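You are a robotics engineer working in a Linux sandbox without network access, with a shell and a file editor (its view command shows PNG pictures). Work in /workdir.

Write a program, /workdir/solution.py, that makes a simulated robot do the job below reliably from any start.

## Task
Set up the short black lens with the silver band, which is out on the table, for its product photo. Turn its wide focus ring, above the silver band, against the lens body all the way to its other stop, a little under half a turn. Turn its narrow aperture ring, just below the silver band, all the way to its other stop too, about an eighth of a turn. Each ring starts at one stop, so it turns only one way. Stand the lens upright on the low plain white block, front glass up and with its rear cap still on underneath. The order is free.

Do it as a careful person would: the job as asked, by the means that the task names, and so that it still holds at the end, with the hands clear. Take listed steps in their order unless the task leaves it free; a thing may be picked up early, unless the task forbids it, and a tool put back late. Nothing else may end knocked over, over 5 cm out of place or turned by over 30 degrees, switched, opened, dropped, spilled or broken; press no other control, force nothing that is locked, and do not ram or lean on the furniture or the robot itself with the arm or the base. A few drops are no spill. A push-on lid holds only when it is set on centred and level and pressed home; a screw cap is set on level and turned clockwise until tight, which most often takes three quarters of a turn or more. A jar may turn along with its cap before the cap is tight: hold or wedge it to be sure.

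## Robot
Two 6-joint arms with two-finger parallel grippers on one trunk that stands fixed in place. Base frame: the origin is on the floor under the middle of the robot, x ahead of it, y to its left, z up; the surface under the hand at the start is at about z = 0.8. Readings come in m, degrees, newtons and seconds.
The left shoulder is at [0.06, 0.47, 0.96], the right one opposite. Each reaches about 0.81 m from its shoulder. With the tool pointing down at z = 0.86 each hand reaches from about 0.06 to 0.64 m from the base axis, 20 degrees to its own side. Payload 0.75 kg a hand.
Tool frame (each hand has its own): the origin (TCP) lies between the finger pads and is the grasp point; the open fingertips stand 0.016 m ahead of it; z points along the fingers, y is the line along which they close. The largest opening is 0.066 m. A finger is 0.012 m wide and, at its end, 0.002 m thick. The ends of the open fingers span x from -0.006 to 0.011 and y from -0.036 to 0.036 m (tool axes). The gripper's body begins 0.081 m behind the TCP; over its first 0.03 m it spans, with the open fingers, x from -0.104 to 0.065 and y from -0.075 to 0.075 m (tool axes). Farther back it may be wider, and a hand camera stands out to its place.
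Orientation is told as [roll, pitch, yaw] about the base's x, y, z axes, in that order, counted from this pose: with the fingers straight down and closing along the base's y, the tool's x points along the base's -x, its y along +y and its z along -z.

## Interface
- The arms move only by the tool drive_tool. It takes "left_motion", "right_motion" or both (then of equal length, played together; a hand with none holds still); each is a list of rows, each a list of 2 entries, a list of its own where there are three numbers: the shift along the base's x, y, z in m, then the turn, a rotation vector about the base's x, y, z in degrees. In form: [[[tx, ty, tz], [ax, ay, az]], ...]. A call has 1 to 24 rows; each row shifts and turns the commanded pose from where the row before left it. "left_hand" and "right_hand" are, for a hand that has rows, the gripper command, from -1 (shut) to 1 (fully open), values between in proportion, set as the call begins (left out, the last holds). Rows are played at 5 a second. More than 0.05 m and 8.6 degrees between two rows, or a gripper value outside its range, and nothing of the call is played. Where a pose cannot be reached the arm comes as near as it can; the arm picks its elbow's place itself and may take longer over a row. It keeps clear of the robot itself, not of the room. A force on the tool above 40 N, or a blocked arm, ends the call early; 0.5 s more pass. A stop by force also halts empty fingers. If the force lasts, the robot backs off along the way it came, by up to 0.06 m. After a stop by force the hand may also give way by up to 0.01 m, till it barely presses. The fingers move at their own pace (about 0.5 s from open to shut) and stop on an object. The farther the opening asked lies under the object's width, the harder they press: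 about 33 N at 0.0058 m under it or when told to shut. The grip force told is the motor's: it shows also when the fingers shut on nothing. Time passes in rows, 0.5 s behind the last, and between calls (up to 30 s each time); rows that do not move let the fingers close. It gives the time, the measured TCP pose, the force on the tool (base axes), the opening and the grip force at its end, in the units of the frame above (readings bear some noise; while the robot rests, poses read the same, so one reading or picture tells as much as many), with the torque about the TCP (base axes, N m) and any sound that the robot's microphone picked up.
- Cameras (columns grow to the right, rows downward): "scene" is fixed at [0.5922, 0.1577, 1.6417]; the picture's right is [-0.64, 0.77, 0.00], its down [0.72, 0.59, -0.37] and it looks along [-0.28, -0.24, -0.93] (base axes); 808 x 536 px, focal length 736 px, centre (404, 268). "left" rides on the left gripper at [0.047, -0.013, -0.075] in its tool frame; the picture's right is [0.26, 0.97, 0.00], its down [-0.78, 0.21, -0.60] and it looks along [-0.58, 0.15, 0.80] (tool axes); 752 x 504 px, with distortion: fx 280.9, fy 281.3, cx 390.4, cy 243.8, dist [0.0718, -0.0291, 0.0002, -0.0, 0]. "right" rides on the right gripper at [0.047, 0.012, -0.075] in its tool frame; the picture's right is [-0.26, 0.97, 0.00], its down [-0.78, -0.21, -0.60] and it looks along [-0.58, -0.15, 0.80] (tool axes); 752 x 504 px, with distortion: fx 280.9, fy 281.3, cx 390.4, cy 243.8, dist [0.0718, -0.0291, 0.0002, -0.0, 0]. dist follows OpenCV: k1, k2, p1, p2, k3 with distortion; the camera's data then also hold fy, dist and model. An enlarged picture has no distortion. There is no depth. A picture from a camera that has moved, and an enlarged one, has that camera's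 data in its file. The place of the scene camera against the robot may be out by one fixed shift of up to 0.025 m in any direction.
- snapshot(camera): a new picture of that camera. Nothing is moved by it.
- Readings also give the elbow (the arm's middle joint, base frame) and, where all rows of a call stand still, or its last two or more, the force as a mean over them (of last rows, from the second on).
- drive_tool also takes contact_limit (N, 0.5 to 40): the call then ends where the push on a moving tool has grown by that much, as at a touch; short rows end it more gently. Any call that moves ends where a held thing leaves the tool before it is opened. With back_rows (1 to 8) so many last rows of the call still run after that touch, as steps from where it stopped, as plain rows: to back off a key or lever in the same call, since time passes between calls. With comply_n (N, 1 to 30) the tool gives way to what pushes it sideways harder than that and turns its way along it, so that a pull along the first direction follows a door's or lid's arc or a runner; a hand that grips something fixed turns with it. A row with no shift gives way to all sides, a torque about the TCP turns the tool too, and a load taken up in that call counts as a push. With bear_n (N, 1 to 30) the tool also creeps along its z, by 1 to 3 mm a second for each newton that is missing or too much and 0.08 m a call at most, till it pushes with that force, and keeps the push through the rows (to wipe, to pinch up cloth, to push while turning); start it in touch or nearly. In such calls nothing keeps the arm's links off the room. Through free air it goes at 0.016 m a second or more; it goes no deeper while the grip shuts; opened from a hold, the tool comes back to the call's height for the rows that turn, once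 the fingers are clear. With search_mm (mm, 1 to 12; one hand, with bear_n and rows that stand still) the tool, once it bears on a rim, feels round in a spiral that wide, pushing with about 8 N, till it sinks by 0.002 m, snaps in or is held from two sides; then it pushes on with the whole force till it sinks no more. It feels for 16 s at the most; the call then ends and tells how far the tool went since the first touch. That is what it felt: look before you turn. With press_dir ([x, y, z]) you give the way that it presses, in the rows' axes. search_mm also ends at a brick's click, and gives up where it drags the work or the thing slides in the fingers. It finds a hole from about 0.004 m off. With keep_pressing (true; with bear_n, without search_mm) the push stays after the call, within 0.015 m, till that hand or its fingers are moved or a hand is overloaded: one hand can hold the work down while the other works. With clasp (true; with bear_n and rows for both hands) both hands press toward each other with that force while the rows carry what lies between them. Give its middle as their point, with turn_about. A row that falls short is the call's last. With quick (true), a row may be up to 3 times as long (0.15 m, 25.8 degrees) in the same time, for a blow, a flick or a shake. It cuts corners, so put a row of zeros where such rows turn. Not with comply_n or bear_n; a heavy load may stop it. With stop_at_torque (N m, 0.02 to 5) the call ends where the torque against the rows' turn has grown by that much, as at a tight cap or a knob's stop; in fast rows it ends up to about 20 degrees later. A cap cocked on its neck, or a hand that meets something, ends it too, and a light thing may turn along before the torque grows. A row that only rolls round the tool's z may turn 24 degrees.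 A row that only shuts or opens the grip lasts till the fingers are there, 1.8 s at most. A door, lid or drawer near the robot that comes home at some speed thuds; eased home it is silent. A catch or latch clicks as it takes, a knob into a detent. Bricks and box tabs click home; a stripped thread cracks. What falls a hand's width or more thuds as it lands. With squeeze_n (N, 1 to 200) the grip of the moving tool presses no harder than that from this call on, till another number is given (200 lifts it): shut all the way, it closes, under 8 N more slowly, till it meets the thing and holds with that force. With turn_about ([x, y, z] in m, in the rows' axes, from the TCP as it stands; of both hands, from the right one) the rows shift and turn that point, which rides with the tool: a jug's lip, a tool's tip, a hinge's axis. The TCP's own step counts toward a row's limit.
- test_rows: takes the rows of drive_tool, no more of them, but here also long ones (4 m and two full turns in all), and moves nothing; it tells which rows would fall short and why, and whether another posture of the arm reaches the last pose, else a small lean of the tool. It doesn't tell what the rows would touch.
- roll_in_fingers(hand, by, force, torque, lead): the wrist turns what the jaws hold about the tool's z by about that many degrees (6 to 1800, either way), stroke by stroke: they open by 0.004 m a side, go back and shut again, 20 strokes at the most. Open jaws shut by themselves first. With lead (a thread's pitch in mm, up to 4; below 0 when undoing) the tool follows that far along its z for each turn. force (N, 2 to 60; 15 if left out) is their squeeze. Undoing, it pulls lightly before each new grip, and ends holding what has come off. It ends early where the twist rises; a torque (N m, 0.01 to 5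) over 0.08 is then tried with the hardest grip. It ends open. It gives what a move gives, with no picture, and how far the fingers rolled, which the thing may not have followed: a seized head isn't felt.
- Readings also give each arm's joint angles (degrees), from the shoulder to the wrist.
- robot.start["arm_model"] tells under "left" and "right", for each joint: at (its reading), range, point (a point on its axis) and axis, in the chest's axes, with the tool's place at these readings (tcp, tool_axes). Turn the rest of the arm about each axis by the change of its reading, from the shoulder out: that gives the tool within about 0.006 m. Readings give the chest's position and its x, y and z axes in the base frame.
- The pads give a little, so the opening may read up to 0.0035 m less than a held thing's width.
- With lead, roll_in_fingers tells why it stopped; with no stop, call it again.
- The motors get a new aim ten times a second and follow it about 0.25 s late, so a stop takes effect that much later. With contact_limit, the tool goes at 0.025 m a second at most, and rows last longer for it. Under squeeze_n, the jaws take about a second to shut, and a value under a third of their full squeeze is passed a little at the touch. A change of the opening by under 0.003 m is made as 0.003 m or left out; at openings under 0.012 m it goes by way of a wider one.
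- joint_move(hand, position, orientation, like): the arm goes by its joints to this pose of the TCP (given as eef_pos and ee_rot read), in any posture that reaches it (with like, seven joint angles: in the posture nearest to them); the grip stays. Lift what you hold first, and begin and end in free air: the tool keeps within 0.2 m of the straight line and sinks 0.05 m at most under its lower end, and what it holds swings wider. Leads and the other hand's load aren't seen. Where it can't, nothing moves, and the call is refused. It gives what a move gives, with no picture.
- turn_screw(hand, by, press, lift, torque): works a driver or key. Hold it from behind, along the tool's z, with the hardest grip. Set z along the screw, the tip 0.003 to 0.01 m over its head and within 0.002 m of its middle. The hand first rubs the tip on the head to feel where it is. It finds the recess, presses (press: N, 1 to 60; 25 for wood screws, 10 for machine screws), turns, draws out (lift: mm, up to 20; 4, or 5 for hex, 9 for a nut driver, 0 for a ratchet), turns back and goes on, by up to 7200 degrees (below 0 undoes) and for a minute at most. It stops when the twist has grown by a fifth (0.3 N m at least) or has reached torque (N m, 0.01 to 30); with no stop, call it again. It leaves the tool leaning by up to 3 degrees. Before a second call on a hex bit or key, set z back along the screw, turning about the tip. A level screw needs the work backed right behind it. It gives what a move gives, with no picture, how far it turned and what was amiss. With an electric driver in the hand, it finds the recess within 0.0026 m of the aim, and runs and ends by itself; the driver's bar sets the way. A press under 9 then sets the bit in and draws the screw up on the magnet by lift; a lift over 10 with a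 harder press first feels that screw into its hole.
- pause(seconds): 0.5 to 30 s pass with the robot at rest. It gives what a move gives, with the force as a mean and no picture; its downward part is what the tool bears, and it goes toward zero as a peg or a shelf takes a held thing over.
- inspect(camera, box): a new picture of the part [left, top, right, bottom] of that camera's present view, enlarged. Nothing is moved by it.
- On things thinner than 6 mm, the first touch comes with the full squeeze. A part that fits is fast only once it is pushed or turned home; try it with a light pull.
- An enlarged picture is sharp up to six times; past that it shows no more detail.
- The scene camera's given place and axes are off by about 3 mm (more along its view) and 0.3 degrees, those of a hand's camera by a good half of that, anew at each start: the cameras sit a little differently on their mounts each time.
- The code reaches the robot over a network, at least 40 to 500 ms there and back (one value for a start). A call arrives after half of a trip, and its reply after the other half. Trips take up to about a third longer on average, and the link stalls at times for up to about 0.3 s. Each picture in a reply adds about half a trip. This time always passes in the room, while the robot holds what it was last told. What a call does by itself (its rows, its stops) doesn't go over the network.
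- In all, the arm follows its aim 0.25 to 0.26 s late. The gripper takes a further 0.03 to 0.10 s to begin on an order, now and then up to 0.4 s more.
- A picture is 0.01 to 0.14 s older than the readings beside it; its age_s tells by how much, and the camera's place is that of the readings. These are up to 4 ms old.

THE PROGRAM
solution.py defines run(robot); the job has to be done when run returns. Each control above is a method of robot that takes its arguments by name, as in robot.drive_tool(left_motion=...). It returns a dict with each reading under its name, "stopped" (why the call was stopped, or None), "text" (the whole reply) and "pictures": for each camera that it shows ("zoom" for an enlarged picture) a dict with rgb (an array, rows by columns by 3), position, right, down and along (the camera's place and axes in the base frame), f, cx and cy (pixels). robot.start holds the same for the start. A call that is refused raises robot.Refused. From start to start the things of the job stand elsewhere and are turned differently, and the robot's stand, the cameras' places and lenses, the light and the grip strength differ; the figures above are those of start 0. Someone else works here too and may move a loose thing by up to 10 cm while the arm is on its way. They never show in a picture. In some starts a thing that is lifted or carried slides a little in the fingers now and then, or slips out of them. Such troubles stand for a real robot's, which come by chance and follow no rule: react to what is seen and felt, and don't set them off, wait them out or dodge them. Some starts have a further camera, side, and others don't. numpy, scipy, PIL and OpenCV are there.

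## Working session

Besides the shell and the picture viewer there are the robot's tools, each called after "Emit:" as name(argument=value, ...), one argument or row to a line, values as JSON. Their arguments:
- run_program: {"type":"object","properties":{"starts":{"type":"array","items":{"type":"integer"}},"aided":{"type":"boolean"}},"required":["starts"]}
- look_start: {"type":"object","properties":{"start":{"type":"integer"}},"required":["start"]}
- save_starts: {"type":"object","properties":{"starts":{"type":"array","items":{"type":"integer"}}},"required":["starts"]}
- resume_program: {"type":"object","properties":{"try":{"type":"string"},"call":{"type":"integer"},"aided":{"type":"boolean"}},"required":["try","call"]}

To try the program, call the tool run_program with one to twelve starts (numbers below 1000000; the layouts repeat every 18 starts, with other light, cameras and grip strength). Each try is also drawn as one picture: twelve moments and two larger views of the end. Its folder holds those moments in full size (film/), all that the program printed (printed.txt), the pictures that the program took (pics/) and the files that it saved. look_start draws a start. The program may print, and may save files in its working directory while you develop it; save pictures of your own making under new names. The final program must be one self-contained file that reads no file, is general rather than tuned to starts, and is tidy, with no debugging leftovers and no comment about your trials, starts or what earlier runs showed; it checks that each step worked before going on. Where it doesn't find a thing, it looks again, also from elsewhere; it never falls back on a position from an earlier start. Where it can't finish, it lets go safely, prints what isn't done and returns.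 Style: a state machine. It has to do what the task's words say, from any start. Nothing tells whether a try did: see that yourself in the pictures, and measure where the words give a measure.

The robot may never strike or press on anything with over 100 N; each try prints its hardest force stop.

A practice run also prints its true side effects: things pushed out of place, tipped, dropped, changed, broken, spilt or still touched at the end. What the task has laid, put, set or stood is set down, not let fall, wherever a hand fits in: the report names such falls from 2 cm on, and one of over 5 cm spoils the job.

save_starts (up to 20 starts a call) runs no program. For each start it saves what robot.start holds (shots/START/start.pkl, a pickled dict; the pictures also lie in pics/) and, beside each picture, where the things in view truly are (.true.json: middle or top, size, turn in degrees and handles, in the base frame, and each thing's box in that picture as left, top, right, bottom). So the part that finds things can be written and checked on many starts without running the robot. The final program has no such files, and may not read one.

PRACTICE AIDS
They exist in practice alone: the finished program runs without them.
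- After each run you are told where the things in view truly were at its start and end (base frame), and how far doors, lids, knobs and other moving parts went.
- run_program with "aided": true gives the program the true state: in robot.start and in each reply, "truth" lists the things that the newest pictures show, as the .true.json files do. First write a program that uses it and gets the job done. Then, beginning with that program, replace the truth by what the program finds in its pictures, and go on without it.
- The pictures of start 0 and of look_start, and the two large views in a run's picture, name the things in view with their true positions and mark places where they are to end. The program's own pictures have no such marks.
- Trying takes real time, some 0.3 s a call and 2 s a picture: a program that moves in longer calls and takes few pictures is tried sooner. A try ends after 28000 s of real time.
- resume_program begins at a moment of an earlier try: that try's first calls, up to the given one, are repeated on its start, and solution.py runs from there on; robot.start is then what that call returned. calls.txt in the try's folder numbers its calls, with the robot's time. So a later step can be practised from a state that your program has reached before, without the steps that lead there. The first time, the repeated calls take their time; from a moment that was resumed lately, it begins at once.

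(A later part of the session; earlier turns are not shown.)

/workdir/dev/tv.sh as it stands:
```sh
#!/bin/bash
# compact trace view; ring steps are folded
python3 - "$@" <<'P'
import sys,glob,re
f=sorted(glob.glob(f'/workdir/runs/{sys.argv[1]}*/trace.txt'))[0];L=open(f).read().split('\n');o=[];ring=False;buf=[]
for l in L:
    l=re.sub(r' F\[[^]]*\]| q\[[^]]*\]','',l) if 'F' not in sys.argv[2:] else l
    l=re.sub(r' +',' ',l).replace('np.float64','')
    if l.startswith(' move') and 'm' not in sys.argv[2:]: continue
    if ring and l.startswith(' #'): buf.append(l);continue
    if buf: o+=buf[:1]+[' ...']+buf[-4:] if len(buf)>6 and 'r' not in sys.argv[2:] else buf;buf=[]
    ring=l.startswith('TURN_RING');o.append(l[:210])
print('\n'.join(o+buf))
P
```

```bash
cd /workdir; for s in 0 1 6; do echo == $s; dev/tv.sh 018_start$s F | awk '/^STAND_UP/{f=1} /^CARRY/{f=0} f' | cut -c1-230 | sed 's/Tz [^w]*w/w/; s/ ap [0-9.]*//' | head -48; done
```

```text
== 0
STAND_UP
 #34 84s joint l n0 p[526.6 107.6 944.1] F[-19.8 11.8 -1.9] w 66.0 66.0 q[31.4 37.4 60.2 21.3 65.3 81.2] cap[0.511, -0.003, 0.833] y-30.0 t90 foc 0.0
TAKE left 40 20
 #35 87s drive l n10 p[531.2 105.8 913. ] F[ 0.3 0.9 -0.3] w 66.0 66.0 q[31.3 38.6 64.5 22.9 58.6 78.9] cap[0.511, -0.003, 0.833] y-30.0 t90 foc 0.0
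 track_lens v21 foot[509.1 -8. 831.6] tilt[28.9 49.4] share 0.77 cap[0.511, -0.003, 0.833] y-30.0 t90 foc 0.0
 #37 91s drive l n13 p[549.6 80.9 868.4] F[-5. 2.3 -1.9] w 66.0 66.0 q[33.1 48.4 54.5 20.1 58.4 81.1] cap[0.511, -0.003, 0.833] y-30.0 t90 foc 0.0
 #38 94s drive l n9 p[550. 83.2 865.5] F[ 9.1 -5.3 0.4] w 66.0 66.0 q[32.9 48.4 55.2 20.3 57.9 80.4] cap[0.511, -0.003, 0.833] y-30.0 t90 foc 0.0
 track_lens v22 foot[507.5 -7.1 836.3] tilt[30.1 48.7] share 0.59 cap[0.511, -0.003, 0.833] y-30.0 t90 foc 0.0
 #40 99s drive l n14 p[551.2 72. 840.9] F[-15.5 9.4 -2.8] w 66.0 66.0 q[32.2 54. 49.8 25.7 60.4 77.6] cap[0.511, -0.003, 0.833] y-30.0 t90 foc 0.0
 #41 102s drive l n9 p[554.1 71.1 843.6] F[ 2.9 -1.8 0.2] w 66.0 66.0 q[32.1 54.2 49.1 25.9 60.4 77.6] cap[0.511, -0.003, 0.833] y-30.0 t90 foc 0.0
 #42 105s drive l n9 p[551.2 72. 837.3] F[ 20.5 -13.1 -0.4] w 66.0 66.0 q[32.2 54.1 50.3 25.8 59.6 77.6] cap[0.511, -0.003, 0.833] y-30.0 t90 foc 0.0
 #43 107s drive l n9 p[553.4 71. 842.1] F[ 19.7 -11.3 -1.6] w 66.0 66.0 q[32.1 54.3 49. 25.7 60.5 77.9] cap[0.511, -0.003, 0.833] y-30.0 t90 foc 0.0
 track_lens v23 foot[507.8 -6.8 835.7] tilt[30. 48.8] share 0.65 cap[0.511, -0.003, 0.833] y-30.0 t90 foc 0.0
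 #45 111s drive l n6 p[553.1 71.5 841.6] F[ 24.3 -14.1 -0.5] w 59.4 66.0 q[32. 54.2 49.4 26. 60.3 77.5] -1 cap[0.511, -0.003, 0.833] y-31.0 t90 foc 0.3-0.0
 #46 114s drive l n6 p[552.9 71.7 841.6] F[-1.1 2.2 -0.6] w 58.7 66.0 q[32.1 54.2 49.4 26. 60.4 77.5] -1 cap[0.511, -0.003, 0.833] y-31.0 t90 foc 0.1-0.0
 search_block v24 top[499.3 -79.3 840. ] yaw 60 share 0.61 [0.509, -0.076, 0.82]
 #48 116s drive l n12 p[551.2 73.4 843.4] F[-17.1 10.3 0.8] w 58.7 66.0 q[32.8 52.7 51.4 23.2 58.8 79.2] stopped in row 4 (left hand): the force on the tool passed its limit at 40 N (the readings a
 #49 119s drive l n13 p[553.8 73.4 846.4] F[-7.9 4.3 -2.2] w 58.7 66.0 q[33. 52.7 50.8 21.9 58.8 80.9] stopped in row 8 (left hand): the force on the tool passed its limit at 40 N (the readings are
 #50 121s drive l n14 p[555.2 72.8 847. ] F[-3.5 3.2 -2.7] w 58.7 66.0 q[33. 52.6 50.8 21.8 58.4 80.7] stopped in row 4 (left hand): the force on the tool passed its limit at 40 N (the readings are
LET_GO
 #51 122s drive r n4 p[ 357. -202.7 1021.8] F[-4.5 -3.6 0.4] w 58.7 66.0 q[ 42.1 -14.1 147.2 0.3 -31.8 -0.4] 1 cap[0.515, -0.002, 0.833] y-37.0 t86 foc -0.0-0.0
 #52 124s drive l n2 p[555.5 72.3 847. ] F[ 4.5 -2.8 -3.7] w 58.7 66.0 q[33. 52.7 50.8 21.9 58.2 80.2] cap[0.516, -0.003, 0.833] y-37.0 t86 foc -0.0-0.0
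 #53 125s drive l n2 p[556.8 71.3 847.5] F[12. -8.3 -1.7] w 58.7 66.0 q[33. 52.7 50.8 22. 57.7 79.9] cap[0.517, -0.004, 0.834] y-37.0 t86 foc -0.0-0.0
 #54 126s drive l n2 p[557.8 71. 847.3] F[10.6 -6.2 -0.7] w 58.7 66.0 q[33.1 52.7 50.9 22.1 57.2 79.8] cap[0.518, -0.005, 0.834] y-37.0 t86 foc -0.0-0.0
 #55 128s drive l n2 p[557.6 71. 845.4] F[10.1 -6.1 1. ] w 58.7 66.0 q[33.1 52.7 51.3 22.2 56.7 79.5] cap[0.518, -0.005, 0.832] y-37.0 t86 foc -0.0-0.0
 #56 129s drive l n2 p[558.3 70.1 845.1] F[ 5.2 -2.4 2.3] w 58.7 66.0 q[33.1 52.7 51.4 22.4 56.3 79.2] cap[0.519, -0.005, 0.832] y-37.0 t86 foc -0.0-0.0
 #57 131s drive l n2 p[558.6 69.5 844.5] F[ 5. -2.6 3.3] w 58.7 66.0 q[33.1 52.8 51.6 22.6 55.8 79. ] cap[0.519, -0.006, 0.831] y-37.0 t87 foc 0.3-0.0
 #58 132s drive l n2 p[559.6 69.1 844. ] F[ 4.3 -2.6 5. ] w 58.7 66.0 q[33. 52.8 51.7 22.8 55.3 78.8] cap[0.52, -0.007, 0.831] y-37.0 t87 foc 2.8-0.0
 #59 133s drive l n2 p[560.5 68.7 843.9] F[ 7.1 -2.8 6.4] w 58.7 66.0 q[33. 52.8 51.8 23.1 55. 78.7] cap[0.521, -0.007, 0.831] y-37.0 t87 foc 4.2
 #60 135s drive l n4 p[560.4 67.6 846.6] F[ 9.8 -5.9 -8.4] w 66.0 66.0 q[33. 52.6 51.8 23.6 54.9 78.6] 1 cap[0.522, -0.005, 0.833] y-29.0 t90 foc 4.4
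 #61 140s drive l n21 p[564.2 63.2 971.3] F[ 19. -11.8 7.3] w 66.0 66.0 q[33. 48.8 35.7 20.7 71.2 85.8] cap[0.548, -0.021, 0.833] y-30.0 t90 foc 3.9
 #62 144s drive l n11 p[562.3 64.2 962.7] F[ 12.9 -10.5 2.6] w 66.0 66.0 q[33. 48.8 37.1 20.6 70.8 85.9] cap[0.548, -0.021, 0.833] y-30.0 t90 foc 3.9
 #63 147s drive l n10 p[563.1 66.2 960.1] F[-4.2 2.7 -3.9] w 66.0 66.0 q[32.9 48.8 37.6 20.6 70.6 85.7] cap[0.548, -0.021, 0.833] y-30.0 t90 foc 3.9
 #64 150s drive l n10 p[562.2 64.8 963.6] F[-21.8 13.6 -7.4] w 66.0 66.0 q[33. 48.8 36.8 20.3 71.3 85.9] cap[0.548, -0.021, 0.833] y-30.0 t90 foc 3.9
 #65 152s drive l n10 p[562.7 66.3 955.3] F[ 0. 0.4 -3.4] w 66.0 66.0 q[32.9 48.6 38.8 20.7 69.7 85.4] cap[0.548, -0.021, 0.833] y-30.0 t90 foc 3.9
 #66 155s joint l n0 p[ 290.7 214.7 1060.8] F[10.2 -9.7 4.3] w 66.0 66.0 q[ 47.9 -11.7 103.8 -0.1 74.4 0.5] cap[0.548, -0.021, 0.833] y-30.0 t90 foc 3.9
SURVEY
 search_block v25 top[499.3 -79.3 840. ] yaw 60 share 0.65 [0.509, -0.076, 0.82]
 search_lens v26 foot[567.3 25.1 788.9] tilt[-0.1 2.1] share 0.53 cap[0.548, -0.021, 0.833] y-30.0 t90 foc 3.9
 track_lens v27 foot[535. -28.7 827.3] tilt[28.8 49.5] share 0.94 cap[0.548, -0.021, 0.833] y-30.0 t90 foc 3.9
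 track_lens v28 foot[535. -28.7 827.3] tilt[28.8 49.5] share 0.94 cap[0.548, -0.021, 0.833] y-30.0 t90 foc 3.9
 track_lens v29 foot[535. -28.7 827.3] tilt[28.8 49.5] share 0.94 cap[0.548, -0.021, 0.833] y-30.0 t90 foc 3.9
 track_lens v30 foot[535. -28.7 827.3] tilt[28.8 49.5] share 0.94 cap[0.548, -0.021, 0.833] y-30.0 t90 foc 3.9
 track_lens v31 foot[535.1 -28.7 827.5] tilt[28.7 49.5] share 0.94 cap[0.548, -0.021, 0.833] y-30.0 t90 foc 3.9
 track_lens v32 foot[535.1 -28.7 827.5] tilt[28.7 49.5] share 0.94 cap[0.548, -0.021, 0.833] y-30.0 t90 foc 3.9
STAND_UP
LET_GO
 #68 167s drive r n4 p[ 358.1 -201.7 1020.4] F[-7. -3.8 1.5] w 66.0 66.0 q[ 42. -13.8 146.9 0.2 -31.7 -0.4] 1 cap[0.548, -0.021, 0.833] y-30.0 t90 foc 3.9
== 1
STAND_UP
 #40 92s joint l n0 p[464.4 60. 935.1] F[-12.2 9.7 0.7] w 65.9 65.9 q[ 41.6 24.6 88.3 21.6 31.6 -40.2] cap[0.522, -0.061, 0.833] y-154.0 t90 foc 0.5
TAKE left 290 140
 #41 95s drive l n10 p[471.6 59.6 903.6] F[ 0.4 0.8 -1.9] w 65.9 65.9 q[ 41.4 27.7 90.5 25.3 25. -44.7] cap[0.522, -0.061, 0.833] y-154.0 t90 foc 0.5
 track_lens v23 foot[519.2 -66.2 824. ] tilt[-21.9 52.9] share 0.93 cap[0.522, -0.061, 0.833] y-154.0 t90 foc 0.5
 #43 98s drive l n9 p[458.4 58.2 898.6] F[-5. 3.1 -3.9] w 65.9 65.9 q[ 41.1 28.1 89.7 28.6 30.2 -48.4] cap[0.522, -0.061, 0.833] y-154.0 t90 foc 0.5
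 track_lens v24 foot[518.4 -68.6 825.7] tilt[-21.5 53.1] share 0.91 cap[0.522, -0.061, 0.833] y-154.0 t90 foc 0.5
 #45 102s drive l n13 p[477.3 24.8 859.4] F[ 6.8 -5.8 -4.8] w 65.9 65.9 q[ 42.3 37.8 81. 30.4 28.5 -49.2] cap[0.522, -0.061, 0.833] y-154.0 t90 foc 0.5
 track_lens v25 foot[520.2 -68.1 827.9] tilt[-21.6 53. ] share 0.97 cap[0.522, -0.061, 0.833] y-154.0 t90 foc 0.5
 #47 106s drive l n13 p[484.3 13.9 839.7] F[-5.1 2.7 -2.7] w 65.9 65.9 q[ 42.7 42.1 77. 30.2 28.4 -48.7] cap[0.522, -0.061, 0.833] y-154.0 t90 foc 0.5
 #48 109s drive l n9 p[487.9 14.5 840.6] F[-2. 2.4 -2. ] w 65.9 65.9 q[ 42.4 42.2 76.6 30.2 28.3 -48.5] cap[0.522, -0.061, 0.833] y-154.0 t90 foc 0.5
 #49 111s drive l n9 p[485.8 12.9 839.2] F[-3.3 1. -3.2] w 65.9 65.9 q[ 42.7 42.3 76.7 29.8 28.1 -48.3] cap[0.522, -0.061, 0.833] y-154.0 t90 foc 0.5
 track_lens v26 foot[520.7 -68.1 828.1] tilt[-21.5 53.1] share 0.97 cap[0.522, -0.061, 0.833] y-154.0 t90 foc 0.5
 #51 114s drive l n6 p[486.2 13.1 839.7] F[-3.5 1.5 -0.2] w 59.4 65.9 q[ 42.7 42.3 76.6 29.8 28.2 -48.3] -1 cap[0.522, -0.061, 0.833] y-153.0 t90 foc 0.1
 #52 116s drive l n6 p[486.1 13. 840.2] F[-3.5 2.4 0.5] w 59.2 65.9 q[ 42.7 42.3 76.5 29.8 28.3 -48.3] -1 cap[0.522, -0.061, 0.833] y-153.0 t90 foc 0.2
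 search_block v27 top[ 552.1 -117.2 840. ] yaw 30 share 0.67 [0.539, -0.118, 0.82]
 #54 121s drive l n16 p[485.4 13.6 894.1] F[ 10.2 -10.3 -7.8] w 59.0 65.9 q[ 44.1 35.9 77.8 19.2 28.7 -36.6] cap[0.523, -0.058, 0.866] y-137.0 t73 foc 0.2
 #55 125s drive l n14 p[460. 26.8 883.3] F[ 5.9 -7. -4.2] w 59.0 65.9 q[ 48.6 34.9 77.8 -3.1 37.3 -44.7] cap[0.48, -0.043, 0.836] y-152.0 t58 foc 0.2
 #56 128s drive l n14 p[432.3 41.2 903.7] F[ 0.4 0. -7.1] w 59.0 65.9 q[ 54.6 31.2 79.8 -22.3 47. -55.6] cap[0.444, -0.015, 0.837] y-172.0 t40 foc 0.2
 #57 132s drive l n14 p[406.1 55.5 911.7] F[ 7.7 -12.3 -3.9] w 59.0 65.9 q[ 61.1 28.1 86.7 -41.3 51.4 -66. ] cap[0.419, 0.02, 0.833] y163.0 t23 foc 0.2
 #58 136s drive l n14 p[377.4 69. 901.8] F[ 0.2 2.1 -8.8] w 59.0 65.9 q[ 67.6 26.4 98.4 -62.5 52.3 -72.9] cap[0.399, 0.055, 0.82] y135.0 t18 foc 0.2
 track_lens v28 foot[390.1 67.1 813.7] tilt[-0. 0.2] share 0.60 cap[0.4, 0.055, 0.82] y135.0 t18 foc 0.2
SET_DOWN left
 #60 139s drive l n9 p[377.6 67.7 896.9] F[-2.1 6.8 -5.3] w 59.0 65.9 q[ 67.5 26.9 98.4 -62.6 51.7 -71.9] cap[0.399, 0.054, 0.815] y135.0 t18 foc 0.2
 #61 140s drive l n2 p[377.6 67.2 895.9] F[-3.9 7.8 1.9] w 59.0 65.9 q[ 67.5 27.1 98.3 -62.8 51.5 -71.5] cap[0.399, 0.053, 0.814] y135.0 t18 foc 0.2
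 #62 141s drive l n2 p[378.5 66.1 896.1] F[-1.5 0.8 6. ] w 59.0 65.9 q[ 67.4 27.2 98.3 -63.3 51.3 -71.1] cap[0.4, 0.051, 0.814] y135.0 t18 foc 0.2
 #63 142s drive l n2 p[379.1 65.4 895.8] F[-1.6 -1.3 7.8] w 59.0 65.9 q[ 67.4 27.2 98.4 -63.8 51.1 -70.6] cap[0.4, 0.05, 0.814] y135.0 t18 foc 0.2
 #64 144s drive l n4 p[379. 65.3 894.4] F[-1. 5.5 -3.5] w 65.9 65.9 q[ 67.4 27.4 98.3 -63.7 51.1 -70.7] 1 cap[0.407, 0.045, 0.806] y129.0 t0 foc 0.2
 #65 148s drive l n15 p[378.8 66.8 950.3] F[-0.5 -0.9 -2.5] w 65.9 65.9 q[ 67.3 21.6 95.5 -57.8 55.2 -80.3] cap[0.407, 0.045, 0.806] y129.0 t0 foc 0.2
SURVEY
 #66 150s joint l n0 p[ 290.2 213.8 1061. ] F[ 9.1 -11.1 4.7] w 65.9 65.9 q[ 48.2 -11.7 103.7 -0.3 74.4 -0.2] cap[0.407, 0.045, 0.806] y129.0 t0 foc 0.2
 search_block v29 top[ 550.8 -117.9 840. ] yaw 30 share 0.88 [0.539, -0.118, 0.82]
 search_lens v30 foot[416.9 48. 793.7] tilt[-0.4 -0.1] share 0.88 cap[0.407, 0.045, 0.806] y129.0 t0 foc 0.2
== 6
STAND_UP
 #37 85s joint l n0 p[527.2 124.7 946.7] F[-24.1 12.5 -4.6] w 66.0 66.0 q[29.4 43. 48.5 21.4 80.4 77.6] cap[0.486, 0.034, 0.833] y143.0 t90 foc 0.0
TAKE left 40 20
 #38 88s drive l n10 p[530.4 123.5 914.2] F[12.5 -6.7 0.8] w 66.0 66.0 q[29.2 43.5 53.9 22.5 73.8 75.3] cap[0.486, 0.034, 0.833] y143.0 t90 foc 0.0
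 track_lens v22 foot[488.1 20.7 843. ] tilt[32.5 47.2] share 0.79 cap[0.486, 0.034, 0.833] y143.0 t90 foc 0.0
 #40 92s drive l n12 p[537.7 106.9 871.4] F[ 2.2 -1.4 -3.8] w 66.0 66.0 q[30.2 46.9 56.7 24.2 64.8 74.7] cap[0.486, 0.034, 0.833] y143.0 t90 foc 0.0
 track_lens v23 foot[487.6 24.1 847.6] tilt[32.7 46.7] share 0.61 cap[0.486, 0.034, 0.833] y143.0 t90 foc 0.0
 #42 96s drive l n13 p[538.5 99. 848. ] F[-2.4 0.5 -4.4] w 66.0 66.0 q[29.3 50.6 55.2 29.6 64.3 71.5] cap[0.485, 0.035, 0.833] y141.0 t90 foc 4.6
 track_lens v24 foot[487.8 26.1 847. ] tilt[33.6 46.2] share 0.61 cap[0.485, 0.035, 0.833] y141.0 t90 foc 4.6
 #44 99s drive l n6 p[538.5 98.8 848.8] F[-5.4 2. -0.3] w 60.3 66.0 q[29.4 50.6 55.2 29.6 64.4 71.5] -1 cap[0.485, 0.034, 0.833] y141.0 t90 foc 4.5
 #45 101s drive l n6 p[538.5 98.8 848.9] F[ 1.8 -1.8 0.3] w 59.8 66.0 q[29.4 50.6 55.1 29.6 64.4 71.5] -1 cap[0.485, 0.034, 0.833] y141.0 t89 foc 4.4
 search_block v25 top[505.1 -83.5 840. ] yaw 39 share 0.67 [0.513, -0.071, 0.82]
 #47 105s drive l n11 p[540.3 98.6 872.8] F[18. -9. -0.6] w 59.6 66.0 q[30.9 51. 48.1 22.4 71.2 75.4] cap[0.493, 0.039, 0.829] y163.0 t68 foc 4.2
 #48 107s drive l n18 p[526.4 97.2 890.8] F[ 1.3 -0.4 0.3] w 0.0 66.0 q[35.6 45.4 53.3 9.9 68.6 82. ] stopped in row 6 (left hand): the held thing left the tool; the commanded pose is now the mea
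LET_GO
 #49 109s drive r n4 p[ 357.4 -202.1 1019.2] F[-6.5 -3.7 3.9] w 0.0 66.0 q[ 42.1 -13.9 147. 0.5 -31.2 -0.4] 1 cap[0.497, 0.038, 0.833] y145.0 t90 foc 3.3
 #50 110s drive l n4 p[526.9 96.3 893.8] F[-2.4 0.7 -7. ] w 66.0 66.0 q[35.5 45.3 53. 10. 68.8 82. ] 1 cap[0.497, 0.038, 0.833] y145.0 t90 foc 3.3
 #51 114s drive l n16 p[529.4 95.1 969.1] F[-8.7 6.9 -3.8] w 66.0 66.0 q[35.5 43.7 41.7 9.6 79.9 84. ] cap[0.497, 0.038, 0.833] y145.0 t90 foc 3.3
 #52 117s drive l n11 p[528.6 94.6 955.6] F[13.4 -9.9 1.6] w 66.0 66.0 q[35.6 44.5 42.7 9.6 79.1 83.8] cap[0.497, 0.038, 0.833] y145.0 t90 foc 3.3
 #53 119s joint l n0 p[ 290.1 215.5 1060.6] F[10.5 -9.4 6.7] w 66.0 66.0 q[ 47.8 -11.7 103.8 0.2 74.6 0.2] cap[0.497, 0.038, 0.833] y145.0 t90 foc 3.3
SURVEY
 search_block v26 top[505.1 -83.5 840. ] yaw 39 share 0.80 [0.513, -0.071, 0.82]
 search_lens v27 foot[376.5 249.1 797.1] tilt[ 0.1 -2.6] share 0.27 cap[0.497, 0.038, 0.833] y145.0 t90 foc 3.3
 track_lens v28 foot[484.6 23.2 833.9] tilt[33.3 46.6] share 0.92 cap[0.497, 0.038, 0.833] y145.0 t90 foc 3.3
 track_lens v29 foot[484.6 23.2 833.9] tilt[33.3 46.6] share 0.92 cap[0.497, 0.038, 0.833] y145.0 t90 foc 3.3
 track_lens v30 foot[484.7 23.2 833.9] tilt[33.3 46.6] share 0.92 cap[0.497, 0.038, 0.833] y145.0 t90 foc 3.3
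 track_lens v31 foot[484.7 23.2 833.9] tilt[33.3 46.6] share 0.92 cap[0.497, 0.038, 0.833] y145.0 t90 foc 3.3
 track_lens v32 foot[536.6 95.8 835. ] tilt[-34.3 -45.9] share 0.38 cap[0.497, 0.038, 0.833] y145.0 t90 foc 3.3
 track_lens v33 foot[536.6 95.8 835.1] tilt[-34.3 -45.9] share 0.38 cap[0.497, 0.038, 0.833] y145.0 t90 foc 3.3
STAND_UP
 #55 130s joint l n0 p[532.7 131.3 947. ] F[-24.9 12.8 -5. ] w 66.0 66.0 q[28.5 41.6 51.3 21.7 77.6 77.2] cap[0.497, 0.038, 0.833] y145.0 t90 foc 3.3
TAKE left 40 20
 #56 133s drive l n10 p[536.5 131.2 914.4] F[11.4 -6.6 1.8] w 66.0 66.0 q[28.2 42.2 56.6 23. 71. 74.2] cap[0.497, 0.038, 0.833] y145.0 t90 foc 3.3
 track_lens v34 foot[499.4 26. 843.3] tilt[31.1 48.1] share 0.82 cap[0.497, 0.038, 0.833] y145.0 t90 foc 3.3
 #58 137s drive l n12 p[546.5 113.9 873.9] F[ 7.4 -3.6 -0.5] w 66.0 66.0 q[29.1 45.9 58.3 24.9 62.3 74.2] cap[0.497, 0.038, 0.833] y145.0 t90 foc 3.3
 track_lens v35 foot[498.5 29.1 848.3] tilt[31.5 47.5] share 0.59 cap[0.497, 0.038, 0.833] y145.0 t90 foc 3.3
 #60 141s drive l n14 p[545.9 105.2 847.6] F[-12.3 6.5 -4.3] w 66.0 66.0 q[28.4 50.2 56.5 30.4 62.4 70.9] cap[0.497, 0.038, 0.833] y145.0 t90 foc 5.0
 track_lens v36 foot[498.6 31. 847.2] tilt[31.5 47.6] share 0.66 cap[0.497, 0.038, 0.833] y145.0 t90 foc 5.0
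 #62 144s drive l n6 p[546.1 105.2 848.4] F[ 3.3 -2.2 -0.3] w 59.8 66.0 q[28.4 50.2 56.4 30.4 62.4 70.9] -1 cap[0.496, 0.038, 0.833] y145.0 t89 foc 5.1
 #63 146s drive l n6 p[546.1 105.1 848.5] F[ 5.4 -3.2 0.9] w 59.6 66.0 q[28.4 50.2 56.4 30.4 62.4 70.8] -1 cap[0.496, 0.038, 0.833] y145.0 t89 foc 5.1
 search_block v37 top[505.1 -83.5 840. ] yaw 39 share 0.71 [0.513, -0.071, 0.82]
 #65 150s drive l n11 p[547.3 104.5 871.5] F[-10.8 5.1 -5.2] w 59.3 66.0 q[30.1 50. 50.3 22.8 68.4 75.3] cap[0.503, 0.042, 0.829] y179.0 t69 foc 4.8
 #66 155s drive l n18 p[514.2 102.8 894. ] F[-0.1 -0.2 -6.6] w 59.3 66.0 q[39.9 41.6 59.2 -3. 66. 90.1] cap[0.487, 0.058, 0.827] y-161.0 t45 foc 4.8
 #67 158s drive l n13 p[481.8 100.8 912.9] F[ 4. -5.6 -6.3] w 59.3 66.0 q[ 50.2 39.4 62.7 -27.5 72.3 104. ] cap[0.474, 0.079, 0.833] y-155.0 t23 foc 4.8
 #68 161s drive l n12 p[451. 97.8 922.7] F[-4.5 7.8 -8.2] w 59.3 66.0 q[ 59.4 42.3 64.1 -47.8 83. 113.4] cap[0.464, 0.099, 0.843] y-154.0 t4 foc 4.8
 #69 165s drive l n12 p[420. 96.2 913.7] F[-2.6 5.7 -4.7] w 59.3 66.0 q[ 66.3 49.4 65.2 -64.2 95.1 119.2] cap[0.452, 0.119, 0.845] y-156.0 t23 foc 4.8
 track_lens v38 foot[429.8 102.3 823.2] tilt[-0.1 0.7] share 0.28 cap[0.452, 0.119, 0.845] y-156.0 t23 foc 4.8
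SET_DOWN left
```

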